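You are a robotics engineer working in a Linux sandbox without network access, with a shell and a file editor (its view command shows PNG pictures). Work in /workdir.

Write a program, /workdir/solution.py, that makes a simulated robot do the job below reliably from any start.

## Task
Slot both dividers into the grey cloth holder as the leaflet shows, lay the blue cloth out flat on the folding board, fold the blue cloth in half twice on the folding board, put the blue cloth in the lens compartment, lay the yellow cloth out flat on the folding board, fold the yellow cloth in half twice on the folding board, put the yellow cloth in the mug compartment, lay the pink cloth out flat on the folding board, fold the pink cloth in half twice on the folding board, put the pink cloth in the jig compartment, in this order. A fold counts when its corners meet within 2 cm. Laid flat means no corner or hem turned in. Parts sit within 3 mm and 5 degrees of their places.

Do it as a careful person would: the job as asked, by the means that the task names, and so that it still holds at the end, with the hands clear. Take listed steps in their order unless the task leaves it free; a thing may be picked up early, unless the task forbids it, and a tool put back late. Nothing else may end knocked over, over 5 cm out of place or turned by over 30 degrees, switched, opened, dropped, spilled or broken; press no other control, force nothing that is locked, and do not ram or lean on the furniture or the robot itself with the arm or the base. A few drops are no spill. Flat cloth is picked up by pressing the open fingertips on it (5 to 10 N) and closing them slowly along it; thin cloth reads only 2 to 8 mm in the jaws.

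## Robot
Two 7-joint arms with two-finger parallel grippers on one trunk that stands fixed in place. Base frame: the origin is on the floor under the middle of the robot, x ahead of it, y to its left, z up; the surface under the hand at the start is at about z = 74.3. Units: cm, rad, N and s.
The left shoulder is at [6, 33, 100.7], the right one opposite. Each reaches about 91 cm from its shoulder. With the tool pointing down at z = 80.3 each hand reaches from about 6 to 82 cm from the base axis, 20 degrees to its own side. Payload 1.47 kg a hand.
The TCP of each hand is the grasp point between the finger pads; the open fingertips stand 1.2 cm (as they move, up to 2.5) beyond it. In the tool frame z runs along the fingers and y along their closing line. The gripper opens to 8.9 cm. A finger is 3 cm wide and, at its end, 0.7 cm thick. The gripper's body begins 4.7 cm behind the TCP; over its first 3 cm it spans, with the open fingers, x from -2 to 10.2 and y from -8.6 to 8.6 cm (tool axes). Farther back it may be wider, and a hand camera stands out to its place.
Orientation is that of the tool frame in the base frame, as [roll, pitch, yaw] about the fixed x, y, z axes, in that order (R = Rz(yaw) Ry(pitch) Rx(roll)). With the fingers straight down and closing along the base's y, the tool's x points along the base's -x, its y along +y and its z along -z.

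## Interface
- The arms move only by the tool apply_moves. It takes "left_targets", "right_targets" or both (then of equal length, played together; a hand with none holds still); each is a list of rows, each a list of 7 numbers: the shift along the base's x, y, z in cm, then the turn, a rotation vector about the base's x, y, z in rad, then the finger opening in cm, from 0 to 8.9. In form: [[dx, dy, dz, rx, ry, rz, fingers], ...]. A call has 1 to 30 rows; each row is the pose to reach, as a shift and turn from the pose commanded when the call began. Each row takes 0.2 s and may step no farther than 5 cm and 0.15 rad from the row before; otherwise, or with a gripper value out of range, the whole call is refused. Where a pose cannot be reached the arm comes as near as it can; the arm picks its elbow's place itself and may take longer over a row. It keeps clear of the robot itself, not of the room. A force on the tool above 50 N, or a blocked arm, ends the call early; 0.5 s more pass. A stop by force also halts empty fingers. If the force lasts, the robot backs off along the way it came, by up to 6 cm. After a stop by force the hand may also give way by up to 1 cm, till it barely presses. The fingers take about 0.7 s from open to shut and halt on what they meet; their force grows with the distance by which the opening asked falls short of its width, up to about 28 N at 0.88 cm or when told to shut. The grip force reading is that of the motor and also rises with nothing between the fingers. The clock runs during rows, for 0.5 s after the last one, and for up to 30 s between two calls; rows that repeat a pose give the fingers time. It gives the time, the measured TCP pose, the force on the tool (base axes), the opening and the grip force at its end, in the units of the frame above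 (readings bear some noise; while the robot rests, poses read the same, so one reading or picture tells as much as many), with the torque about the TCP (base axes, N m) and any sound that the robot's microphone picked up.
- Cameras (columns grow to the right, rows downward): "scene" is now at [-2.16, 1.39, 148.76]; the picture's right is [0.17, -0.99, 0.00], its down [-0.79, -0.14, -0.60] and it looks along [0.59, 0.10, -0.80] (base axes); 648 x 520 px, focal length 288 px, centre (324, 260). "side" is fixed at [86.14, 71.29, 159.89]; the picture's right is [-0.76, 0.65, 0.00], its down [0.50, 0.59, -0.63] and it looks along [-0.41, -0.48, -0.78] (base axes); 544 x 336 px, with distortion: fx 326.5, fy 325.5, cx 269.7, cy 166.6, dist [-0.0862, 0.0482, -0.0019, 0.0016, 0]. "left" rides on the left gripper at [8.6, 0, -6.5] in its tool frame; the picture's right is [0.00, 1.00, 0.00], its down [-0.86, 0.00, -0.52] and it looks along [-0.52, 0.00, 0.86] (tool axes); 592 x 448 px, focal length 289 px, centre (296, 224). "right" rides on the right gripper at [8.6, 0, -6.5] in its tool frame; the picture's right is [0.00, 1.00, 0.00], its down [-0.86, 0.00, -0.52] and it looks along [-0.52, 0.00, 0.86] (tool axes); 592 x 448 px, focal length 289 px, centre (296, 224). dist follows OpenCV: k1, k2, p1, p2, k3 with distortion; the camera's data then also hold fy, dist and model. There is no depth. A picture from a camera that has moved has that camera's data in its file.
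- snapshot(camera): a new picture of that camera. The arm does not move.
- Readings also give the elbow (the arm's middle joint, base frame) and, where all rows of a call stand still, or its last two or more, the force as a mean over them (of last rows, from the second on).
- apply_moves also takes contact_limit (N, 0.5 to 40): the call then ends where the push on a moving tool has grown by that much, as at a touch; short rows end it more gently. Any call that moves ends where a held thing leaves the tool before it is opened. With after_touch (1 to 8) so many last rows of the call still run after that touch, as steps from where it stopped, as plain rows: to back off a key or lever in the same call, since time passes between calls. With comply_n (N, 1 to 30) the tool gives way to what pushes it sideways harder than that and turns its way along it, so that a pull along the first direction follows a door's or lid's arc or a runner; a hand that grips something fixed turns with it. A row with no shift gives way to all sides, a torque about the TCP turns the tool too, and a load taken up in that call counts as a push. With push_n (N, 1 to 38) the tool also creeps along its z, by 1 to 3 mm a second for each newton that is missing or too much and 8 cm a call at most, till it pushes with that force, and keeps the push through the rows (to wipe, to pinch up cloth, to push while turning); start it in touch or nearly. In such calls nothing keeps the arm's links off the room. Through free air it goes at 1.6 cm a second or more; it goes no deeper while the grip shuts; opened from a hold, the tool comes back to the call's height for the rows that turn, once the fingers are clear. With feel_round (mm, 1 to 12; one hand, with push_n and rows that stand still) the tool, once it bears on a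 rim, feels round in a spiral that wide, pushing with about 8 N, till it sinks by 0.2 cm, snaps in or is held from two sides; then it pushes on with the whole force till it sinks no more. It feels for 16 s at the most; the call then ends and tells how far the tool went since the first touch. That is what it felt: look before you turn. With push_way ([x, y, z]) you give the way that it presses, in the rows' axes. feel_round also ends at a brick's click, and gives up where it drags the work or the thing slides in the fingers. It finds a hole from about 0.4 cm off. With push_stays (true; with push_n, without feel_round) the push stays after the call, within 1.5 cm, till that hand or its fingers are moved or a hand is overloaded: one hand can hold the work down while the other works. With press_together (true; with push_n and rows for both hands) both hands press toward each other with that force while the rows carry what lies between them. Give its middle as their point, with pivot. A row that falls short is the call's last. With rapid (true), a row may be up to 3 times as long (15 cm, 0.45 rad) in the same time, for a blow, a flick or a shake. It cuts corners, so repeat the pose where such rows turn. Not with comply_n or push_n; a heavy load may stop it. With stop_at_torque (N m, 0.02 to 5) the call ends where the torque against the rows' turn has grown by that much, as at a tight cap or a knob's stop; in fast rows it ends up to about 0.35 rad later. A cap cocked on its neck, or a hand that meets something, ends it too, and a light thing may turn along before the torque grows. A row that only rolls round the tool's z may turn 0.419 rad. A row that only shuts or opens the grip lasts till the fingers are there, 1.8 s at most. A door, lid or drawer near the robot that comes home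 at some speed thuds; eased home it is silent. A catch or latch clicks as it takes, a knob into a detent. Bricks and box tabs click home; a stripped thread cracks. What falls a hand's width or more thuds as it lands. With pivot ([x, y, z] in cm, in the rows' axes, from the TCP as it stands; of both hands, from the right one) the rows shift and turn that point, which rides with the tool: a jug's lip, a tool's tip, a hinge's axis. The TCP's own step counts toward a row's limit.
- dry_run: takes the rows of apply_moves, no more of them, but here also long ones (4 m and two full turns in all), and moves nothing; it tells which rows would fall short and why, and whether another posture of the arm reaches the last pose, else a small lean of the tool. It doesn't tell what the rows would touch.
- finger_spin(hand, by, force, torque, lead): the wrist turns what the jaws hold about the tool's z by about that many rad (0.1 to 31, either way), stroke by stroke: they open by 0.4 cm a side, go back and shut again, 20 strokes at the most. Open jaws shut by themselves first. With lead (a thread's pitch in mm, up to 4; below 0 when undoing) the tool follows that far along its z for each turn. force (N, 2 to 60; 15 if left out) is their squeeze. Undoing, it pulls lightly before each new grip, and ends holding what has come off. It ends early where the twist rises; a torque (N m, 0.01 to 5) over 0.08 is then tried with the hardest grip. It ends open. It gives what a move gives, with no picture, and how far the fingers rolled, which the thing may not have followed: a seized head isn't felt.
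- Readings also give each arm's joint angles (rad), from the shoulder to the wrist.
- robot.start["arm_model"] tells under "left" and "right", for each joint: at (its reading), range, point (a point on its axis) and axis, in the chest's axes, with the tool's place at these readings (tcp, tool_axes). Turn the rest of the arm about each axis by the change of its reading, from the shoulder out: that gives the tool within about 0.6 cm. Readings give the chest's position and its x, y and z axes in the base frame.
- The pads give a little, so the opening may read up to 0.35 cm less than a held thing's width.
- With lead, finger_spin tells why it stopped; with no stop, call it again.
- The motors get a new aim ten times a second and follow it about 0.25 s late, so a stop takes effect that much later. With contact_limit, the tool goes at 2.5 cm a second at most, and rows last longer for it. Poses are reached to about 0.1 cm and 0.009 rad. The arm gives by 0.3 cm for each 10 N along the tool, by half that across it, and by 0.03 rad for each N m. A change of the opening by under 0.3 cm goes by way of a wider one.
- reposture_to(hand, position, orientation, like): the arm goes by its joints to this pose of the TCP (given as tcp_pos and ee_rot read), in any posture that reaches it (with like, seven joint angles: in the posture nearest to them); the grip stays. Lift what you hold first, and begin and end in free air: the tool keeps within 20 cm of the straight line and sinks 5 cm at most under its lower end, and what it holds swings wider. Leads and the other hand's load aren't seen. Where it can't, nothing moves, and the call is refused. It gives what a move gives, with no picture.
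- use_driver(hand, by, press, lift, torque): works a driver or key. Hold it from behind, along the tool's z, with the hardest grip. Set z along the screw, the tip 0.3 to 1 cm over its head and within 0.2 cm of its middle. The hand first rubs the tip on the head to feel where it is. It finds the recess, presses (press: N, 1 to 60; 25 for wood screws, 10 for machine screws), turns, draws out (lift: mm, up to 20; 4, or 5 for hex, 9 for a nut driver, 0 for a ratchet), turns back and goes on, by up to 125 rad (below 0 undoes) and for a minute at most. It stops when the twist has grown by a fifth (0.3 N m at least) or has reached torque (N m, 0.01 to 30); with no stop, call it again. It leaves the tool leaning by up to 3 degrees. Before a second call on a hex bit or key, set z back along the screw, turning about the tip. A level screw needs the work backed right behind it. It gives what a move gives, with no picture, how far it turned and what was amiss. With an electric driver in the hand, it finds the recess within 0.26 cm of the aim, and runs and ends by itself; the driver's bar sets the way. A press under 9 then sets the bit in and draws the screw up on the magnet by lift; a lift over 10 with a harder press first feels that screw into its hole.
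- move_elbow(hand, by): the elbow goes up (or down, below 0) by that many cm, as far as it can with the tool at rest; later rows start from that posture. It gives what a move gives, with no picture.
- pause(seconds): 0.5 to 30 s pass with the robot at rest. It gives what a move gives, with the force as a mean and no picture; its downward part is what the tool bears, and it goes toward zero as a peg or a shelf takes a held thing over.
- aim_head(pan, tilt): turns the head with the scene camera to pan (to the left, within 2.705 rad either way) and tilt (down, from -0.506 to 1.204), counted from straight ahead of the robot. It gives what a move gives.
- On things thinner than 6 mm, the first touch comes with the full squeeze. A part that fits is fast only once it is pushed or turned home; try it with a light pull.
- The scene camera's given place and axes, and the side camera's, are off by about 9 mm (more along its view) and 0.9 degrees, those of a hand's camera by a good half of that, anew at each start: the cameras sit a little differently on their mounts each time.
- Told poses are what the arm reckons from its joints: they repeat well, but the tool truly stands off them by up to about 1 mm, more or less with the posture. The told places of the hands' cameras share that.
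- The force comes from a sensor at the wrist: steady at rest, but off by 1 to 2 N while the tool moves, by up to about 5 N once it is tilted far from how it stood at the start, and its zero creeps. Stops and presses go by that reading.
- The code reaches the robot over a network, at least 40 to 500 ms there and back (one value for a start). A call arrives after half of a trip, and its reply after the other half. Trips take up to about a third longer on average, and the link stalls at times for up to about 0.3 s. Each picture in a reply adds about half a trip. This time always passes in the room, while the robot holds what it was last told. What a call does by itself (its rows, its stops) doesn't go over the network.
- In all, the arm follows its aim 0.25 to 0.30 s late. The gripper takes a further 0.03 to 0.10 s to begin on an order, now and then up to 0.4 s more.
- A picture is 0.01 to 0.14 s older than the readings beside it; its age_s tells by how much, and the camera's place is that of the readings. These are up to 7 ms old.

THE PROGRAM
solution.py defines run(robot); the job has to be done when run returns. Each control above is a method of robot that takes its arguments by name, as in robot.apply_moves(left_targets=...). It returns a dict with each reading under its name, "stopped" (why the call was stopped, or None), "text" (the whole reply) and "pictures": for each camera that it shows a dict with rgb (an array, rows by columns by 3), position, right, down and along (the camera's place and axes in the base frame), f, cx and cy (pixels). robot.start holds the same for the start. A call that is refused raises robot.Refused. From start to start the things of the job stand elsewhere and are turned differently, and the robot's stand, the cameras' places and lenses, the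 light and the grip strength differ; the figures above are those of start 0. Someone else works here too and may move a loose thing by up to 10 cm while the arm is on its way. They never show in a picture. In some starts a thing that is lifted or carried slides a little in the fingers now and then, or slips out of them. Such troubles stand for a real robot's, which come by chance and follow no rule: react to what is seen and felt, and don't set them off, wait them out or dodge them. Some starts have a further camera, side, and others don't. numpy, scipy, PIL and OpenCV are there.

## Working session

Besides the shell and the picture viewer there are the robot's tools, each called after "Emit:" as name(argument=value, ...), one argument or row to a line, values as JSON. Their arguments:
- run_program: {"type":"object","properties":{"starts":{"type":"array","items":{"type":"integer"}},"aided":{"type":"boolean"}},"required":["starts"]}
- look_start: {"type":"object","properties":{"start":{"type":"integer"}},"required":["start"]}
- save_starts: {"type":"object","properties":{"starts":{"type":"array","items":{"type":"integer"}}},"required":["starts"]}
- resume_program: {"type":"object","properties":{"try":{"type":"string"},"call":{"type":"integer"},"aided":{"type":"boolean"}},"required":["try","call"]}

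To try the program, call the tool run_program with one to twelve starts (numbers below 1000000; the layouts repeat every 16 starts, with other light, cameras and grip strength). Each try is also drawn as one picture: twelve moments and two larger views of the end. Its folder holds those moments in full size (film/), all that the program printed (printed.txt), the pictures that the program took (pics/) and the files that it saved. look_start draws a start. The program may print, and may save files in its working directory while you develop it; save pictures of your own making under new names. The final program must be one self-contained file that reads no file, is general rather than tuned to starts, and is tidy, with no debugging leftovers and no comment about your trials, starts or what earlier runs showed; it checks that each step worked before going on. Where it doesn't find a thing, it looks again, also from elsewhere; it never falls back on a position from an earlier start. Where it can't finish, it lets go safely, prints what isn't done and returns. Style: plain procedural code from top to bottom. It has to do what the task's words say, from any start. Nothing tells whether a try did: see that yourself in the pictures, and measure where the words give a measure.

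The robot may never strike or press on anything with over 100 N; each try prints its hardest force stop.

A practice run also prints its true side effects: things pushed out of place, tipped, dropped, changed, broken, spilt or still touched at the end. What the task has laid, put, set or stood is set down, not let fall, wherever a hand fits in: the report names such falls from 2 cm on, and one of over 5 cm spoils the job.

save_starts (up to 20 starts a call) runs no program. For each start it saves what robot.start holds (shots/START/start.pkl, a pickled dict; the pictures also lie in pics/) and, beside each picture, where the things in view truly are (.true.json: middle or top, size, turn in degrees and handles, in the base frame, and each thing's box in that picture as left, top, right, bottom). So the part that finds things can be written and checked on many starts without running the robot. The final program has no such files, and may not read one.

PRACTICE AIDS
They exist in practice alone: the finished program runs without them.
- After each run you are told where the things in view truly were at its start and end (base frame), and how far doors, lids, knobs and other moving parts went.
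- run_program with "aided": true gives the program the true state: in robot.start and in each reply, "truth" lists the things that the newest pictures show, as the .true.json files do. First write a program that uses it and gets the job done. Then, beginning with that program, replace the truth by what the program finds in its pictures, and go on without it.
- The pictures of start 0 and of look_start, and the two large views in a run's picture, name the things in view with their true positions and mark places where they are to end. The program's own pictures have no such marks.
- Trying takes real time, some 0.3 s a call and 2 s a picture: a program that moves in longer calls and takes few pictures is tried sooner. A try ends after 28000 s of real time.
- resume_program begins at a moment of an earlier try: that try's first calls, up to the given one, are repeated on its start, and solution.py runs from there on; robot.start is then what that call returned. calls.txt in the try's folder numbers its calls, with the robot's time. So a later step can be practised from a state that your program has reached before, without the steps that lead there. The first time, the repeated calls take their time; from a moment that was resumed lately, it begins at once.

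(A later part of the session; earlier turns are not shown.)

```bash
cd /workdir && cat src/00_head.py src/10_motion.py src/20_camera.py src/45_outline.py
```

```text
"""Slot two dividers into the cloth holder, then lay out, fold and stow three cloths.

A hand pose is the vector (x, y, z, yaw, lean x, lean y, opening): the place of the shut
fingertips, the direction in which the hand camera stands out, the angle by which the
fingers point away from straight down, and the finger opening. Units are cm, rad and N.
"""
import contextlib
import itertools

import cv2
import numpy as np
from scipy.ndimage import gaussian_filter1d, maximum_filter1d
from scipy.optimize import least_squares
from scipy.spatial.transform import Rotation

# The robot.
HANDS = ("left", "right")
SIDE = {"left": 1, "right": -1}
OTHER = {"left": "right", "right": "left"}
TIP = 2.45              # shut fingertips beyond the TCP
WIDE = 8.9              # full finger opening
FINGER = 3.0            # width of a finger
FINGER_LINK = 5.5       # the fingers swing on links this long, and so draw back as they open
HAND_LENGTH = 27.15     # fingertips to wrist, along the tool
WRIST_OFFSET = 7.6      # tool axis to wrist
ARM_LENGTH = 64.9       # shoulder to wrist, stretched
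HANDS_APART = 13.0      # least distance between the shut hands
PLATFORM = 16.1         # front edge of the plate that the arms stand on
DOWN = [0, 0, -1]
UP = np.array([0, 0, 1])
CAMERA_AT = np.array([8.6, 0.0, -6.5 - TIP])    # from the fingertips, in tool axes

# The things.
WORK_LEVEL = 74.3       # rough height of the work surface, till it has been touched
BOARD = 32.0
BOARD_THICK = 0.3
CLOTH = 26.0
GRID = 13.23            # spacing of the white lines on the folding board
HOLDER = 34.2
HOLDER_FLOOR = 0.1      # above the top of the board
DIVIDER_LENGTH = 33.8
DIVIDER_THICK = 0.4
DIVIDER_HEIGHT = 4.5
BITE = 4.7              # from a cloth's edge to the inner finger, for a pinch
INSET = 1.6             # from the other edge to the middle of the fingers
HANG = 23.0             # of a cloth, below the fingers that hold its hem
SCOOP_ROLL = 0.62       # of the hand that grips a cloth at the table's edge
SCOOP_DEPTH = {2: 2.7, 4: 3.2}      # from the cloth's edge to those fingertips, by its layers
CREEP = 0.5             # of the inner layers towards the open end, as a strip is folded
DIP = 0.11              # tilt at which a divider's first end goes into its slot
SLOTS = {"green": np.pi / 2, "orange": 0.0}     # in the leaflet's order, as yaw in the holder
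NOTCH = {"green": 1, "orange": -1}              # up or down
SEARCH_PLACES = [(0, 0, 0), (0, 32, 0), (20, 32, 0), (0, 55, 0), (0, -37, 0), (20, 0, 0)]       # round the board
LABELS = {"blue": (-8.6, 8.6, 0), "yellow": (-8.6, -8.6, 0), "pink": (8.6, 8.6, 0)}
HUES = {"blue": (214, 22), "yellow": (46, 15), "pink": (350, 22), "green": (137, 28), "orange": (21, 10)}
TINTS = {"blue": (-1, 0, 1), "yellow": (0.4, 0.6, -1.2), "pink": (1, -1.5, 0.5)}      # weights of red, green, blue


class Unfinished(Exception):
    """A step of the job could not be completed."""


# ---------------------------------------------------------------- geometry

def unit(v):
    return np.asarray(v, float) / max(np.linalg.norm(v), 1e-9)


def heading(angle):
    return np.array([np.cos(angle), np.sin(angle)])


def bearing(v):
    return np.arctan2(v[1], v[0])


def wrapped(angle, near=0.0, period=2 * np.pi):
    return near + (angle - near + period / 2) % period - period / 2


def from_frame(frame, points):
    """Base coordinates of points given in a level frame (x, y, z, yaw)."""
    return Rotation.from_euler("z", frame[3]).apply(np.array(points, float)) + frame[:3]


def into_frame(frame, points):
    return Rotation.from_euler("z", -frame[3]).apply(np.array(points, float) - frame[:3])


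def pose(xy, z, yaw, lean=(0.0, 0.0), opening=0.0):
    return np.array([xy[0], xy[1], z, yaw, lean[0], lean[1], opening], float)


def changed(q, xy=None, z=None, yaw=None, lean=None, opening=None, by=None):
    q = np.array(q, float)
    for where, value in ((slice(0, 2), xy), (2, z), (3, yaw), (slice(4, 6), lean), (6, opening)):
        if value is not None:
            q[where] = value
    if by is not None:
        q[:len(by)] += by
    return q


def tool_axes(q):
    turn = Rotation.from_rotvec([q[5], -q[4], 0]) * Rotation.from_euler("z", q[3])
    return turn.as_matrix() * [1, -1, -1]


def pose_of(tip, axes, near_yaw, opening):
    down = axes[:, 2]
    lean = unit(down[:2]) * np.arctan2(np.hypot(*down[:2]), -down[2])
    out = Rotation.from_rotvec([-lean[1], lean[0], 0]).apply(axes[:, 0].copy())
    return pose(tip, tip[2], wrapped(bearing(out), near_yaw), lean, opening)


def swung(q, pivot, turn):
    """A pose, turned about a point by a rotation vector."""
    rotation = Rotation.from_rotvec(turn)
    return pose_of(pivot + rotation.apply(q[:3] - pivot), rotation.as_matrix() @ tool_axes(q), q[3] + turn[2], q[6])


def drawn_back(opening):
    """How much shorter the fingers are at an opening than at their longest."""
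    return FINGER_LINK - np.sqrt(FINGER_LINK ** 2 - (opening / 2 - 0.9) ** 2)


# ---------------------------------------------------------------- moving

def connect(robot):
    """The record of all that is known of the robot and the things."""
    start = robot.start
    job = {"robot": robot, "pose": {}, "aim": {}, "shoulder": {}, "mount": {}, "slotted": 0}
    job["opening"] = {h: min(start[h + "_opening"], WIDE) for h in HANDS}
    for hand in HANDS:
        joint = np.array(start["arm_model"][hand]["point"][0])
        job["shoulder"][hand] = start["chest position"] + joint @ np.array(start["chest axes"])
    take_readings(job, start)
    return job


def take_readings(job, reply):
    job["reply"] = reply
    for hand in HANDS:
        axes = Rotation.from_euler("xyz", reply[hand + "_ee_rot"]).as_matrix()
        tip = reply[hand + "_tcp_pos"] + TIP * axes[:, 2]
        near = azimuth(job, hand, tip) + SIDE[hand] * reply[hand + "_joint angles"][6]
        job["pose"][hand] = pose_of(tip, axes, near, job["opening"][hand])
    return reply


def azimuth(job, hand, point):
    """Direction from the shoulder to a point: the yaw at which the wrist is in mid range."""
    return bearing(np.asarray(point)[:2] - job["shoulder"][hand][:2])


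def stretch(job, hand, q):
    """Distance from the shoulder to the wrist at a pose."""
    down = tool_axes(q)[:, 2]
    span = q[:3] - HAND_LENGTH * down - job["shoulder"][hand]
    along = span @ down
    return np.hypot(along, np.linalg.norm(span - along * down) - WRIST_OFFSET)


def within_reach(job, hand, q):
    """The pose, leaning no more than the arm needs to get there."""
    q = np.array(q, float)
    for _ in range(25):
        if stretch(job, hand, q) < ARM_LENGTH - 2.5:
            break
        q[4:6] += 0.03 * heading(azimuth(job, hand, q))
    return q


def fell_short(reply):
    return bool(reply["stopped"]) or "out of reach" in reply["text"]


def send(job, rows, **options):
    for hand in rows:
        job["opening"][hand] = rows[hand][-1][6]
        job["aim"].pop(hand, None)
    targets = {h + "_targets": np.array(rows[h], float).tolist() for h in rows}
    return take_readings(job, job["robot"].apply_moves(**targets, **options))


def row_between(start, end):
    first, last = tool_axes(start), tool_axes(end)
    shift = end[:3] - start[:3] - TIP * (last - first)[:, 2]
    return [*shift, *Rotation.from_matrix(last @ first.T).as_rotvec(), np.clip(end[6], 0, WIDE)]


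def commanded(job, hand):
    """The pose that the hand was last told to take, as far as that is known."""
    return job["aim"].get(hand, job["pose"][hand])


def move(job, ways, step=4.3, turn=0.13, hold=0, **options):
    """Take each hand through its poses, in time with the other. True if it got to the end."""
    ways = {h: np.vstack([commanded(job, h), way]) for h, way in ways.items()}
    legs = np.diff(np.array(list(ways.values())), axis=1)
    counts = np.maximum(np.linalg.norm(legs[..., :3], axis=2) / step,
                        np.linalg.norm(legs[..., 3:6], axis=2) / turn).max(axis=0)
    times = [i + k / n for i, n in enumerate(counts.astype(int) + 1) for k in range(1, n + 1)]
    times += times[-1:] * hold
    for part in np.array_split(times, (len(times) + 29) // 30):
        poses = {h: np.transpose([np.interp(part, range(len(way)), c) for c in way.T]) for h, way in ways.items()}
        rows = {h: [row_between(commanded(job, h), q) for q in poses[h]] for h in ways}
        if fell_short(send(job, rows, **options)):
            return False
        for hand in ways:
            lag = job["pose"][hand] - poses[hand][-1]
            if np.abs(lag[:3]).max() < 0.25 and np.abs(lag[3:6]).max() < 0.025:
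                job["aim"][hand] = poses[hand][-1] + 0.4 * lag
    return True


def set_fingers(job, hands, opening, rows=1, **options):
    """Open or shut the fingers evenly over some rows, with the arms at rest."""
    steps = {h: np.linspace(job["opening"][h], opening, rows + 1)[1:] for h in hands}
    return send(job, {h: [[0] * 6 + [w] for w in steps[h]] for h in hands}, **options)


def touch_down(job, hand, lowest, force=3.0, step=0.25):
    """Lower the hand till it meets something. The fingertips' height then, or None."""
    if move(job, {hand: changed(commanded(job, hand), z=lowest)}, step=step, contact_limit=force):
        return None
    return job["pose"][hand][2]


def rise(job, hands, z, **options):
    move(job, {h: changed(commanded(job, h), z=max(z, job["pose"][h][2])) for h in hands}, **options)


def untwist(job, hand):
    """Bring an arm that has wound itself up back to its plain posture, with the hand where it is."""
    joints, ahead = job["reply"][hand + "_joint angles"], azimuth(job, hand, job["pose"][hand])
    if max(abs(joints[0] - ahead), abs(joints[2]), abs(joints[4])) > 1.2:
        like = [ahead, 0, 0, joints[3], 0, abs(joints[5]), SIDE[hand] * (job["pose"][hand][3] - ahead)]
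        with contextlib.suppress(job["robot"].Refused):
            take_readings(job, job["robot"].reposture_to(
                hand=hand, position=job["reply"][hand + "_tcp_pos"], orientation=job["reply"][hand + "_ee_rot"],
                like=[float(angle) for angle in like]))
            job["aim"].pop(hand, None)


# ---------------------------------------------------------------- seeing

def photo(job, camera):
    return dict(job["robot"].snapshot(camera=camera)["pictures"][camera], camera=camera)


def mounted(picture, mounts):
    """The picture with its camera's place and axes corrected for how it sits on its mount."""
    mount = mounts.get(picture["camera"], np.zeros(6))
    axes = np.column_stack([picture["right"], picture["down"], picture["along"]])
    return dict(picture, eye=picture["position"] + axes @ mount[:3],
                axes=axes @ Rotation.from_rotvec(mount[3:6]).as_matrix())


def look(job, camera):
    return mounted(photo(job, camera), job["mount"])


def project(view, points):
    local = (np.asarray(points, float) - view["eye"]) @ view["axes"]
    return local[..., :2] / np.maximum(local[..., 2:], 1e-3) * view["f"] + [view["cx"], view["cy"]] - 0.5


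def rays(view, pixels):
    flat = (np.asarray(pixels, float) + 0.5 - [view["cx"], view["cy"]]) / view["f"]
    return np.concatenate([flat, np.ones_like(flat[..., :1])], axis=-1) @ view["axes"].T


def on_level(view, pixels, z):
    way = rays(view, pixels)
    return view["eye"] + way * (z - view["eye"][2]) / way[..., 2:]


def in_picture(view, pixels, margin=2):
    size = np.array(view["rgb"].shape[1::-1])
    return np.all((pixels >= margin) & (pixels <= size - 1 - margin), axis=-1)


def level_grid(low, high, z, per_cm):
    """Points of a level rectangle, with x along the columns and y along the rows."""
    xs, ys = np.meshgrid(*(np.arange(a, b, 1 / per_cm) for a, b in zip(low, high)))
    return np.dstack([xs, ys, np.full_like(xs, z)])


def resample(view, image, points):
    """What an image of this view shows at a grid of points, and which of them it shows."""
    pixels = np.clip(project(view, points), -9, 9999).astype(np.float32)
    return cv2.remap(image, pixels[..., 0], pixels[..., 1], cv2.INTER_LINEAR), in_picture(view, pixels)


def viewing_pose(job, hand, target, height, yaw, slant):
    """A pose whose camera looks down on the target past the open fingers, as steeply as it can."""
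    target = np.asarray(target, float)[:3]
    outward = heading(azimuth(job, hand, target))
    for more in np.arange(0, 0.8, 0.04):
        q = pose((0, 0), 0, yaw, 0.33 * heading(yaw) + slant + more * outward, WIDE)
        axes = tool_axes(q)
        q[:3] = target - axes @ (height * np.array([-np.sin(0.33), 0, np.cos(0.33)]) + CAMERA_AT)
        if stretch(job, hand, q) < ARM_LENGTH - 3:
            break
    return q


def look_at(job, hand, target, height=34.0, yaw=None, slant=(0.0, 0.0)):
    ahead = azimuth(job, hand, target)
    yaw = ahead if yaw is None else wrapped(yaw, ahead)
    move(job, {hand: viewing_pose(job, hand, target, height, yaw, slant)}, hold=2)
    return look(job, hand)


def colourfulness(view, colour):
    """Per pixel, the saturation if the hue is that of the named colour, and else zero."""
    hue, spread = HUES[colour]
    hsv = cv2.cvtColor(cv2.GaussianBlur(view["rgb"].astype(np.float32), (0, 0), 0.7), cv2.COLOR_RGB2HSV)
    near = np.abs(wrapped(hsv[..., 0], hue, 360) - hue) < spread
    return hsv[..., 1] * near * (hsv[..., 2] > 20)


def patches(mask, least):
    """Outlines of a mask's patches of at least so many pixels, the largest first."""
    found = cv2.findContours(mask.astype(np.uint8), cv2.RETR_EXTERNAL, cv2.CHAIN_APPROX_NONE)[0]
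    return sorted((c[:, 0] for c in found if cv2.contourArea(c) >= least), key=cv2.contourArea, reverse=True)


def middle_of(outline):
    moments = cv2.moments(np.asarray(outline, np.float32))
    return np.array([moments["m10"], moments["m01"]]) / moments["m00"]


# ---------------------------------------------------------------- the shape of a cloth

def cross(a, b):
    return a[..., 0] * b[..., 1] - a[..., 1] * b[..., 0]


def area_of(outline):
    return cross(outline, np.roll(outline, -1, axis=0)).sum() / 2


def depth_in(outline, point):
    """How far a point lies inside an outline; below zero outside."""
    return cv2.pointPolygonTest(outline.astype(np.float32), (float(point[0]), float(point[1])), True)


def blurred_within(image, part, blur):
    """The image, blurred with no regard to what lies outside a part of it."""
    return cv2.GaussianBlur(image * part, (0, 0), blur) / (cv2.GaussianBlur(part, (0, 0), blur) + 1e-4)


def cloth_share(view, colour):
    """Per pixel, the part of it that is covered by something of the cloth's colour."""
    sure = colourfulness(view, colour) > (0.45 if colour == "yellow" else 0.25)
    sure = cv2.morphologyEx(sure.astype(np.uint8), cv2.MORPH_OPEN, np.ones((3, 3)))
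    tint = cv2.GaussianBlur(view["rgb"].astype(np.float32), (0, 0), 0.6) @ np.float32(TINTS[colour])
    inner, outer = cv2.erode(sure, np.ones((5, 5))), 1 - cv2.dilate(sure, np.ones((7, 7)))
    high, low = (blurred_within(tint, np.float32(part), 2.5) for part in (inner, outer))
    share = np.clip((tint - low) / np.maximum(high - low, 12), 0, 1)
    return np.where(inner | outer, inner, share).astype(np.float32)


def evenly_spaced(outline):
    """The outline, smoothed, running anticlockwise, with a point every millimetre."""
    outline = gaussian_filter1d(outline[::int(np.sign(area_of(outline)))], 1.5, axis=0, mode="wrap")
    closed = np.vstack([outline, outline[:1]])
    run = np.append(0, np.cumsum(np.linalg.norm(np.diff(closed, axis=0), axis=1)))
    return np.transpose([np.interp(np.arange(0, run[-1], 0.1), run, c) for c in closed.T])


def cloth_outline(view, colour, z):
    """The outline of the cloth as if it lay at this height, or None. Labels and table legs are too slim for it."""
    share = cloth_share(view, colour)
    points = level_grid((5, -110), (110, 100), z, 2)
    covered = (resample(view, share, points)[0] > 0.5).astype(np.uint8)
    depth = cv2.distanceTransform(covered, cv2.DIST_L2, 5) / 2
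    if depth.max() < 3.3:
        return None
    parts = cv2.connectedComponents(covered)[1]
    rough = points[(parts == parts.flat[depth.argmax()]) & (depth > 2.2), :2]
    fine = level_grid(rough.min(axis=0) - 8, rough.max(axis=0) + 8, z, 10)
    outline = patches(resample(view, share, fine)[0] > 0.5, 0)[0]
    return evenly_spaced(fine[outline[:, 1], outline[:, 0], :2])


def fitted_line(points):
    """A point on the best line through these points, its direction along them, and their scatter."""
    middle = points.mean(axis=0)
    way = np.linalg.svd(points - middle, full_matrices=False)[2][0]
    way *= np.sign((points[-1] - points[0]) @ way)
    return middle, way, np.std(cross(points - middle, way))


def stretch_of(outline, first, last):
    return outline.take(range(first, last if last > first else last + len(outline)), axis=0, mode="wrap")


def corners_of(outline):
    """The outline's corners in turn. Their flaw is 0 if sharp and square, and about 1 if doubtful."""
    before, after = outline - np.roll(outline, 25, axis=0), np.roll(outline, -25, axis=0) - outline
    bend = gaussian_filter1d(np.arctan2(cross(before, after), (before * after).sum(axis=1)), 2, mode="wrap")
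    found = []
    for i in np.flatnonzero((bend > 0.5) & (bend == maximum_filter1d(bend, 51, mode="wrap"))):
        a, into, rough_a = fitted_line(stretch_of(outline, i - 55, i - 10))
        b, out, rough_b = fitted_line(stretch_of(outline, i + 10, i + 55))
        place = a + into * cross(b - a, out) / max(cross(into, out), 0.3)
        blunt = np.linalg.norm(stretch_of(outline, i - 15, i + 15) - place, axis=1).min()
        askew = np.arctan2(cross(into, out), into @ out) - np.pi / 2
        flaw = np.linalg.norm([askew / 0.6, blunt / 1.2, rough_a / 0.35, rough_b / 0.35])
        found.append({"index": i, "place": place if blunt < 0.7 else outline[i], "flaw": min(flaw, 1.5)})
    return found


def edges_of(outline):
    """The long stretches between two corners, with a flaw that is low for a whole edge of the cloth."""
    found = []
    for first, last in itertools.permutations(corners_of(outline), 2):
        chord = last["place"] - first["place"]
        between = stretch_of(outline, first["index"], last["index"])
        bulge = np.abs(cross(between - first["place"], unit(chord))).max()
        spare = np.linalg.norm(chord) - CLOTH
        misfit = spare / 1.5 if spare > 0 else min(-spare / 5, 0.7 - spare / 15)
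        if HANDS_APART + 3 < np.linalg.norm(chord) and bulge < 6:
            found.append({"ends": (first["place"], last["place"]), "span": np.linalg.norm(chord),
                          "flaw": np.linalg.norm([first["flaw"], last["flaw"], bulge / 3, misfit])})
    return found


def quadrangle(outline):
    """The four-sided figure that fits an outline: its corners, anticlockwise."""
    box = cv2.boxPoints(cv2.minAreaRect(outline.astype(np.float32)))
    ends = sorted(np.linalg.norm(outline - corner, axis=1).argmin() for corner in box)
    sides = [stretch_of(outline, first, last) for first, last in zip(ends, np.roll(ends, -1))]
    found = []
    for before, after in zip(sides[-1:] + sides[:-1], sides):
        (a, into, _), (b, out, _) = fitted_line(before[-70:][:62]), fitted_line(after[:70][-62:])
        found.append(a + into * cross(b - a, out) / max(cross(into, out), 0.3))
    return np.array(found)


def edge_towards(figure, direction):
    """The figure's corners, beginning with the two of the side that faces a direction."""
    middles = (figure + np.roll(figure, -1, axis=0)) / 2 - figure.mean(axis=0)
    return np.roll(figure, -np.argmax([unit(middle) @ heading(direction) for middle in middles]), axis=0)


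def side_lengths(figure):
    return np.linalg.norm(np.roll(figure, -1, axis=0) - figure, axis=1)


def fills(outline, sides, slack):
    """True if the outline is that of a rectangle with these two sides, or one that is shorter by up to the slack."""
    figure = quadrangle(outline)
    missing = max(-depth_in(outline, corner) for corner in figure)
    spare = np.sort(side_lengths(figure)) - np.repeat(sorted(sides), 2)
    return (area_of(outline) > np.prod(np.subtract(sides, 0.58 * slack)) and missing < slack / 2
            and -slack < spare.min() and spare.max() < slack / 2)


def lies_flat(outline, leeway=0.0):
    """True if the outline is that of the whole cloth, with no corner or hem turned in."""
    box = cv2.boxPoints(cv2.minAreaRect(outline.astype(np.float32)))
    diagonals = [unit(corner - box.mean(axis=0)) for corner in box]
    tips = np.array([outline[(outline @ way).argmax()] for way in diagonals])
    blunt = max(np.ptp(cross(outline[(tip - outline) @ way < 1], way)) for tip, way in zip(tips, diagonals))
    return (area_of(outline) > (0.915 - 0.025 * leeway) * CLOTH ** 2 and blunt < 3.4 + 0.6 * leeway
            and side_lengths(tips).min() > CLOTH - 2.3 - 0.6 * leeway)


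def layer_corners(view, colour, place, outward):
    """The corners that show of a folded cloth's layers, near a place where they point in a direction.

    Those that stick out are tips of the outline. That of the top layer is where two edges meet that shade what is below."""
    points = level_grid(place[:2] - 8, place[:2] + 8, place[2], 15)
    covered = cv2.fillPoly(np.zeros(points.shape[:2], np.float32),
                           patches(resample(view, cloth_share(view, colour), points)[0] > 0.5, 0)[:1], 1)
    inner = cv2.erode(covered, np.ones((3, 3)))
    light = resample(view, np.log(view["rgb"].astype(np.float32).max(axis=2) + 5), points)[0]
    fine, coarse, rim = (np.dstack(np.gradient(image)[::-1]) for image in (
        blurred_within(light, inner, 1.2), blurred_within(light, inner, 3.5), cv2.GaussianBlur(covered, (0, 0), 1.2)))
    grain = np.median(np.append(np.abs(fine - coarse)[inner > 0], 0))
    sharp = np.clip(1 - 1.5 * np.linalg.norm(coarse, axis=2) / (np.linalg.norm(fine, axis=2) + 1e-6), 0, 1)
    edges = np.float32(fine * (sharp * inner)[..., None] / max(0.004, 2.8 * grain) + 6 * rim)
    arms = np.zeros((2, *light.shape))
    for (arm, side), askew in itertools.product(zip(arms, (1, -1)), np.linspace(-0.4, 0.4, 13)):
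        facing, line = outward + side * np.pi / 4 + askew, np.zeros((101, 101), np.float32)
        cv2.line(line, (50, 50), np.int32(50.5 + 49 * heading(facing + side * np.pi / 2)), 1)
        np.maximum(arm, cv2.filter2D(np.clip(-edges @ heading(facing), 0, 1), -1, line / line.sum()), out=arm)
    disc = cv2.getStructuringElement(cv2.MORPH_ELLIPSE, (15, 15))
    near = np.linalg.norm(points - place, axis=2) < 4.5

    def peaks(image, least):
        return points[near & (image > least) & (image == cv2.dilate(image, np.ones((7, 7)))), :2]

    squares = sorted(peaks(cv2.GaussianBlur(arms.min(axis=0), (0, 0), 1.2), 0.65), key=lambda p: p @ heading(outward))
    return [*squares[:1], *peaks(covered * cv2.filter2D(1 - covered, -1, disc / disc.sum()), 0.6)]


def gap_between(corners):
    """How far the farthest two of these corners lie apart."""
    return max((np.linalg.norm(a - b) for a in corners for b in corners), default=CLOTH)
```

```bash
cd /workdir; cat mk.sh fin.py ed.py; cat exp/c3.py exp/e26.py
```

```text
#!/bin/bash
cd /workdir; cat src/*.py exp/dbg.py "$@" > solution.py; python3 -m py_compile solution.py; python3 undefined.py solution.py; date
import glob,re,subprocess
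s=''.join(open(f).read() for f in sorted(glob.glob('/workdir/src/*.py')))
s='\n'.join(l for l in s.split('\n') if not l.endswith('#D'))
s=re.sub(r'\n{4,}','\n\n\n',s); s=re.sub(r'(# -{20,}.*)\n\n\n',r'\1\n\n',s).rstrip()+'\n'
open('/workdir/solution.py','w').write(s)
for n in re.findall(r'^def (\w+)',s,re.M)+re.findall(r'^([A-Z_]+) =',s,re.M):
    if len(re.findall(r'\b'+n+r'\b',s))<2 and n!='run': print('unused',n)
print([(i+1,len(l)) for i,l in enumerate(s.split('\n')) if len(l)>125],len(s.split('\n')))
subprocess.run('python3 -m py_compile solution.py; python3 undefined.py solution.py; date',shell=True,cwd='/workdir')
import re,glob
def sub(name, new):
    for path in glob.glob('/workdir/src/*.py'):
        s=open(path).read()
        m=re.search(r'^def '+name+r'\(.*?(?=^def |^# -----|\Z)', s, re.S|re.M)
        if m:
            open(path,'w').write(s[:m.start()]+(new.strip('\n')+'\n\n\n' if new.strip() else '')+s[m.end():]); return
    raise KeyError(name)
def rep(old, new):
    hits=[p for p in glob.glob('/workdir/src/*.py') for _ in range(open(p).read().count(old))]
    assert len(hits)==1,(old,hits)
    s=open(hits[0]).read(); open(hits[0],'w').write(s.replace(old,new))
import os, json
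START = int(os.getcwd().split("start")[-1].split("_")[0]) if "start" in os.getcwd() else 0
def mark(job, c, tag):
    t = truth(c + " cloth")
    if t is None: return
    with open("marks.jsonl", "a") as f:
        f.write(json.dumps(dict(start=START, c=c, round=DBG.get("round", 0), call=DBG["calls"], pic=DBG["n"], stage=DBG.get("stage"), tag=tag, K=rnd(np.array(t["own_corners"]) - job["board"][:3]), open=t["lies_open"], top=round(t["top_z"] - 74.3, 1),
            hands={h: rnd(job["pose"][h][:3] - job["board"][:3]) + [job["reply"][h + "_opening"]] for h in HANDS}, V=V, t=job["reply"]["time"])) + "\n")
def snap(job, hands, tag):
    old = DBG.get("tag"); DBG["tag"] = "z " + tag
    for h in hands: photo(job, h)
    DBG["tag"] = old
def stage(name, c):
    DBG["stage"] = name; DBG["colour"] = c; DBG["tag"] = name + " " + c
def closeup(job, hand, c, xy, tag):
    old = DBG.get("tag"); DBG["tag"] = "c " + tag + " " + c
    look_at(job, hand, [*xy, job["board"][2]], 19)
    DBG["tag"] = old
def corners(c): return np.array(truth(c + " cloth")["own_corners"])[:, :2]
END = 2300
def variants(job, colour, n): pass
_find_cloth = find_cloth
def find_cloth(job, *a):
    if job["reply"]["time"] > END: raise Unfinished("time")
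    return _find_cloth(job, *a)
```

```bash
cd /workdir && cat d36.py && python3 d36.py 54 | tail -40
```

```text
from st import *
R=[]
for n in sys.argv[1].split(','):
  for name,L,t in rounds(n):
    if ('F2','end') not in t or ('L','end') not in t: continue
    i=idx(t); r=t['F2','ready']['K'][i]; sg=1 if r[0,0]>r[3,0] else -1
    m=[m for m in L if m['tag']=='ready'][0]
    a,b,c,d=np.array(m['V']['fig']); near,far=(b-a)[0],(d-c)[0]; shear=(far-near)/2*sg
    V=t['F1','servo2']['V']; hem=np.subtract(V['seen_left'],V['seen_right'])
    K=[m for m in L if m['stage']=='F1' and m['tag'] in('match','end')][0]['K'][i]; S=t['F1','servo2']['K'][i]; F=t['L','end']['K'][i]
    j=i[::sg]; E=t['F2','end']['K'][j]; M=np.array([1,-sg])
    R.append((i[0]%2,sg,shear,hem[0],(K[1]-K[0])[1],-(K[2]-K[3])[1],(K[1]-K[0])[0],(K[2]-K[3])[0],(K[0]+K[3]-S[0]-S[3])[1]/2,(F[1]+F[2]-F[0]-F[3])[1]/2,D(E),*(E[2]-E[3])[:2]*M))
R=np.array(R)
for p in (0,1):
  for sg in (1,-1):
    A=R[(R[:,0]==p)&(R[:,1]==sg)]
    if len(A): print('parity',p,'RL'[sg<0],len(A),'shear,skew,yl,yr,xl,xr,slid,flatshear,D,K2-K3',A[:,2:].mean(0).round(2).tolist(),'sd',A[:,2:].std(0).round(2).tolist(),'\n   ',[(round(a[2],1).item(),round(a[10],1).item()) for a in sorted(A,key=lambda a:a[2])])
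parity 0 R 1 shear,skew,yl,yr,xl,xr,slid,flatshear,D,K2-K3 [-0.18, -0.04, -1.0, -0.5, 0.1, 0.2, -0.15, -0.85, 2.41, 1.8, -0.6] sd [0.0, 0.0, 0.0, 0.0, 0.0, 0.0, 0.0, 0.0, 0.0, 0.0, 0.0] 
    [(-0.2, 2.4)]
parity 0 L 12 shear,skew,yl,yr,xl,xr,slid,flatshear,D,K2-K3 [0.42, 0.84, -1.05, -0.11, -0.28, 0.11, -0.1, -0.31, 1.73, 0.32, -0.58] sd [0.6, 0.52, 0.58, 0.44, 0.35, 0.42, 0.42, 0.63, 0.77, 1.32, 0.72] 
    [(-0.6, 1.7), (-0.4, 1.3), (-0.3, 1.3), (0.1, 1.0), (0.2, 1.6), (0.3, 1.1), (0.6, 2.6), (0.9, 0.8), (0.9, 1.7), (1.0, 1.4), (1.0, 3.6), (1.3, 2.6)]
parity 1 R 20 shear,skew,yl,yr,xl,xr,slid,flatshear,D,K2-K3 [0.34, -1.05, -0.48, -0.84, 0.04, -0.32, 0.55, 0.85, 1.45, 0.18, -0.66] sd [0.55, 0.97, 0.5, 0.44, 0.62, 0.53, 0.53, 0.73, 0.61, 0.79, 0.63] 
    [(-0.8, 1.2), (-0.8, 1.3), (-0.7, 3.1), (-0.4, 0.9), (-0.1, 1.7), (0.5, 1.6), (0.5, 1.2), (0.5, 1.5), (0.5, 0.8), (0.6, 1.7), (0.6, 1.4), (0.6, 1.4), (0.6, 1.4), (0.6, 0.9), (0.6, 1.4), (0.6, 2.9), (0.8, 0.7), (0.8, 0.9), (0.8, 1.1), (0.9, 2.0)]
parity 1 L 2 shear,skew,yl,yr,xl,xr,slid,flatshear,D,K2-K3 [1.21, 0.94, -1.95, -0.6, -0.05, -0.6, 0.6, 0.2, 6.98, 4.6, -0.8] sd [0.32, 0.56, 0.35, 0.1, 0.55, 0.3, 0.15, 1.15, 5.78, 4.1, 1.1] 
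    [(0.9, 12.8), (1.5, 1.2)]
```

```bash
cd /workdir && python3 d30.py 54 F2,Sr,Send | head -60; cat d37.py
```

```text
208b0 -1 F2 -0.7 -0.3|-4.0 -0.7|-12.7  1.2  D 12.8  m 1 
209b0 +1 F2  0.0  0.1| 0.4  0.0|-0.4  0.7  Sr  0.1  0.2| 0.4  0.2|-0.4  1.0  Send  0.3  0.3| 0.5  0.2| 0.0  0.4  D 1.1 0.5 m 2 0
209y0 -1 F2 -0.1 -0.2| 0.6 -1.6|-0.2 -0.1  Sr  0.1  0.9| 0.8 -0.4|-0.1  1.0  Send -0.4 -0.9| 0.2 -2.7|-0.7 -0.9  D 1.7 2.7 m 0 0
209y1 -1 F2  0.5  0.2|-2.2 -1.7| 0.8  0.3  Sr  0.6  0.3|-2.4 -1.6| 1.1  0.5  Send  0.4  0.1|-2.7 -1.5| 0.0  1.6  D 3.6 4.1 m 0 0
210b1 -1 F2  0.4 -0.1| 0.5  0.1| 0.6 -0.5  D 0.8  m 2 
210b2 +1 F2 -0.6 -1.0|-0.4 -0.7|-0.3  0.2  Sr -0.7 -0.5|-0.6 -0.2|-0.5  0.8  Send -0.4 -0.8| 0.1 -0.2| 0.2  1.8  D 1.2 2.7 m 0 1
212b0 +1 F2 -0.2 -0.4| 1.8 -2.3| 0.8 -0.5  D 2.9  m 2 
212b1 -1 F2  0.2 -0.2| 1.5 -1.9|-0.6 -0.4  D 2.6  m 0 
213b0 -1 F2 -0.6  1.0| 0.7  0.2|-0.8  0.7  Sr -0.4  1.0| 0.5  0.3|-0.9  0.9  Send -0.3  0.2| 0.4 -0.5|-1.1 -0.4  D 1.6 1.5 m 0 0
213y0 -1 F2 -0.4 -0.7| 0.8 -0.6| 0.3 -0.9  Sr -0.3 -0.7| 1.0 -0.5| 0.5 -0.8  Send -0.5 -0.8| 1.3 -1.0| 0.8 -1.3  D 1.2 1.8 m 0 0
213p0 +1 F2  0.8 -0.1| 0.4 -0.5| 0.7 -1.1  Sr  0.7  0.0| 0.3 -0.5| 0.6 -1.0  Send  0.9 -0.1| 0.2 -0.2| 0.4 -0.7  D 1.3 0.9 m 0 0
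214b0 -1 F2  0.1  0.1|-0.5  0.3|-0.9  0.2  Sr  0.1  0.1|-0.5  0.3|-0.9  0.5  Send  0.0 -0.8|-0.9  0.1|-1.3  0.1  D 1.0 1.6 m 1 0
214y0 +1 F2 -0.1  0.2| 0.5 -0.2|-0.1  0.4  Sr  0.0  0.3| 0.5  0.1| 0.0  0.8  Send  0.2 -0.6| 0.6 -0.9| 0.2 -0.5  D 0.8 1.1 m 1 0
214p1 +1 F2  0.1  0.1| 1.2 -0.7| 0.7  0.1  Sr  0.3  0.5| 1.4 -0.2| 1.0  0.7  Send  0.1  0.0| 1.1 -0.3| 0.6  1.0  D 1.4 1.4 m 0 0
215b0 +1 F2 -0.1 -0.2| 0.8 -0.4| 0.6  0.2  Sr -0.1  0.0| 0.8 -0.2| 0.6  0.7  Send  0.0 -0.2| 0.8 -0.4| 0.5  0.9  D 0.9 1.3 m 0 0
215y0 -1 F2  0.6 -0.4|-0.7 -0.3|-0.6 -0.4  Sr  0.7 -0.1|-0.7  0.2|-0.5  0.2  Send  0.7 -0.5|-0.8 -0.2|-0.7  0.1  D 1.3 1.5 m 1 0
215p0 +1 F2 -1.0  0.4| 0.7  0.0|-0.4  0.8  Sr -0.9  0.4| 0.8  0.0|-0.4  1.0  Send -1.0  0.4| 0.6  0.3|-0.9  1.7  D 1.7 2.1 m 1 0
217b0 +1 F2 -1.1  0.3| 1.3  0.1|-0.5  0.7  D 2.4  m 1 
217b1 -1 F2  1.5  0.3| 1.6  0.5| 1.3  1.0  Sr  1.3  0.5| 1.3  0.7| 1.2  1.3  Send  1.8  0.1| 1.6  0.0| 1.1  1.1  D 1.7 1.8 m 0 0
217y0 +1 F2  0.1  0.7|-0.4 -0.6|-0.3  0.8  Sr  0.1  0.7|-0.5 -0.4|-0.4  0.9  Send  0.1  0.2|-0.4 -1.0|-0.9  1.3  D 1.4 2.4 m 0 0
217p0 +1 F2  0.4 -1.3| 0.7 -0.4| 0.7 -0.1  Sr  0.5 -0.9| 0.8 -0.1| 0.7  0.7  Send  0.5 -1.2| 0.5 -0.3| 0.2  0.9  D 1.4 2.1 m 0 0
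219b0 -1 F2 -0.7 -0.4| 0.2  0.0| 0.1  0.4  Sr -0.5 -0.4| 0.3 -0.1| 0.3  0.4  Send -0.4 -1.2|-0.2 -0.5|-0.4 -0.2  D 1.1 1.3 m 0 0
219y0 -1 F2 -0.8  0.2|-1.2 -0.6|-0.1  0.1  Sr -0.8  0.1|-1.9 -0.7|-0.5  0.6  Send -0.8  0.3|-1.8 -0.6|-0.7  0.9  D 1.3 1.9 m 0 0
219p0 +1 F2 -0.2 -0.1| 1.1 -1.1|-0.2  0.4  D 2.0  m 0 
219p1 -1 F2 -0.4  0.5| 1.8 -0.8| 0.3 -0.4  D 2.6  m 0 
221b0 -1 F2 -0.1  0.0| 0.9 -0.5|-0.5 -0.2  Sr -0.1  0.3| 1.0 -0.2|-0.1  0.0  Send  0.5 -0.4| 0.9 -0.4| 0.0 -0.2  D 1.4 1.0 m 1 0
221y1 +1 F2 -0.3  0.8|-0.6  0.6|-1.1  0.9  Sr -0.2  0.8|-0.6  0.6|-1.4  1.1  Send  0.1  0.2|-0.2  0.2|-1.0  0.5  D 1.4 1.1 m 2 0
221p0 +1 F2 -0.5  0.4|-0.6 -0.2|-1.2  0.1  Sr -0.4  0.5|-0.7  0.0|-1.7  0.8  Send -0.4  0.1|-0.8 -0.6|-1.9  0.6  D 1.2 2.0 m 1 0
222b0 +1 F2  0.4 -1.0| 1.4 -0.4| 1.0  0.3  Sr  0.3 -1.0| 1.3 -0.5| 1.2  0.1  Send  0.4 -0.9| 1.4 -1.0| 0.9  0.2  D 1.5 1.7 m 0 0
222y0 +1 F2  0.0 -0.8| 1.2 -1.0| 0.9  0.2  Sr  0.0 -0.8| 1.2 -1.1| 1.1  0.1  Send  0.2 -0.8| 1.2 -1.2| 0.9  0.3  D 1.6 1.7 m 0 0
222p1 +1 F2 -0.7  2.2|-3.0  0.6|-0.5  1.0  D 3.1  m 0 
222p2 +1 F2  0.1 -0.7|-0.8 -1.2| 0.0  0.3  Sr  0.0 -0.7|-1.0 -1.2| 0.3  0.4  Send  0.7 -1.0|-0.9 -1.8| 0.6  0.4  D 1.7 2.7 m 0 0
223b0 +1 F2  0.2 -0.5| 0.5 -0.7| 0.4 -0.2  Sr  0.3 -0.5| 0.6 -0.7| 0.6  0.0  Send  0.5 -0.7| 0.8 -1.1| 0.4  0.1  D 0.9 1.4 m 0 0
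223y0 +1 F2 -0.1  0.3| 0.6  0.2| 0.3  0.5  Sr -0.1  0.3| 0.6  0.4| 0.2  1.0  Send -0.1 -0.2| 0.4  0.1| 0.0  0.5  D 0.7 0.7 m 0 0
223p1 +1 F2  0.5 -0.2|-0.1  0.0| 0.2 -0.8  Sr  0.6  0.0| 0.0  0.4| 0.2 -0.3  Send  0.8 -0.1| 0.1 -0.1| 0.2 -0.5  D 0.9 0.8 m 0 0
      F1 27 -0.2 -0.1|-0.9 -0.3   sd  0.5  0.5| 0.4  0.4
       R 27 -0.0 -0.1|-0.3 -0.2   sd  0.6  0.5| 0.6  0.5
     F2h 27 -0.1 -0.1|-1.2 -0.3|-2.0 -0.1   sd  0.5  0.5| 1.0  0.4| 1.4  0.6
     F2o 27 -0.0 -0.1| 0.2 -0.3|-0.1  0.1   sd  0.5  0.5| 0.9  0.5| 0.8  0.5
      F2 27 -0.0 -0.1| 0.3 -0.3| 0.0  0.1   sd  0.5  0.6| 0.7  0.5| 0.6  0.5
      Sr 26  0.0  0.0| 0.3 -0.1| 0.0  0.5   sd  0.5  0.6| 0.8  0.5| 0.8  0.6
      Sp 26  0.2  0.0| 0.5 -0.0| 0.2  0.4   sd  0.5  0.4| 0.8  0.3| 0.8  0.6
   Sheld 26  0.2 -0.1| 0.5 -0.1| 0.2 -0.0   sd  0.6  0.2| 0.8  0.2| 0.8  0.4
 Spinned 26  0.2 -0.2| 0.4 -0.4| 0.1 -0.2   sd  0.6  0.4| 0.8  0.5| 0.7  0.6
    Sout 26  0.1 -0.4| 0.3 -0.5|-0.1  0.2   sd  0.6  0.5| 0.8  0.7| 0.8  0.9
    Send 26  0.1 -0.4| 0.3 -0.5|-0.1  0.3   sd  0.6  0.5| 0.8  0.7| 0.8  0.8
from st import *
X=[];Y=[];N=[]
for n in sys.argv[1].split(','):
  for name,L,t in rounds(n):
    if ('F2','end') not in t or ('F2','held') not in t or ('L','end') not in t: continue
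    i=idx(t); r=t['F2','ready']['K'][i]; sg=1
    if r[0,0]<r[3,0]: i=i[::-1]; sg=-1
    M=np.array([1,-sg,1]); K=lambda tag,s='F2':t[s,tag]['K'][i]*M; H=lambda tag:np.array(t['F2',tag]['hands']['left'][:3])*M
    e=K('end'); r=K('ready'); a,b,c,d=np.array(t['F2','ready']['V']['fig'])*M[:2]; ms=t['F2','ready']['V']['misses']
    if D(e)>3: continue
    low=np.array(t['F2','apex']['V']['lowest'])*M[:2]
    ang=np.arctan2(*(c-b)[::-1]); err=((e[3]+e[2]-e[0]-e[1])/2)[:2]
    N.append((err[0],'%s %s m%d err %4.1f %4.1f K3 %4.1f| b-a %4.1f spare %4.1f c-K0 %4.1f c-K1 %4.1f| slid pinch %4.1f apex %4.1f end %4.1f seen %4.1f | grip len %4.1f flap %4.1f  ang %.2f'%(name,'RL'[sg<0],ms,*err,(e[3]-e[0])[0],b[0]-a[0],np.linalg.norm(c-b)-26,c[0]-r[0,0],c[0]-r[1,0],K('pinched')[0,0]-r[0,0],K('apex')[0,0]-r[0,0],e[0,0]-r[0,0],(low-c)[0],H('pinched')[0]-(K('pinched')[0,0]-26),e[3,0]-H('held')[0],ang)))
    X.append([1,b[0]-a[0],np.linalg.norm(c-b)-26,ang*10,ms>0,(low-c)[0],sg]); Y.append([*err,(e[3]-e[0])[0]])
for _,s in sorted(N): print(s)
X=np.array(X);Y=np.array(Y); w=np.linalg.lstsq(X,Y,rcond=None)[0]; print(len(X),np.round(w.T,2).tolist(),'mean',Y.mean(0).round(2).tolist(),'sd',Y.std(0).round(2).tolist(),(Y-X@w).std(0).round(2).tolist(),X.mean(0).round(2).tolist(),X.std(0).round(2).tolist())
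```

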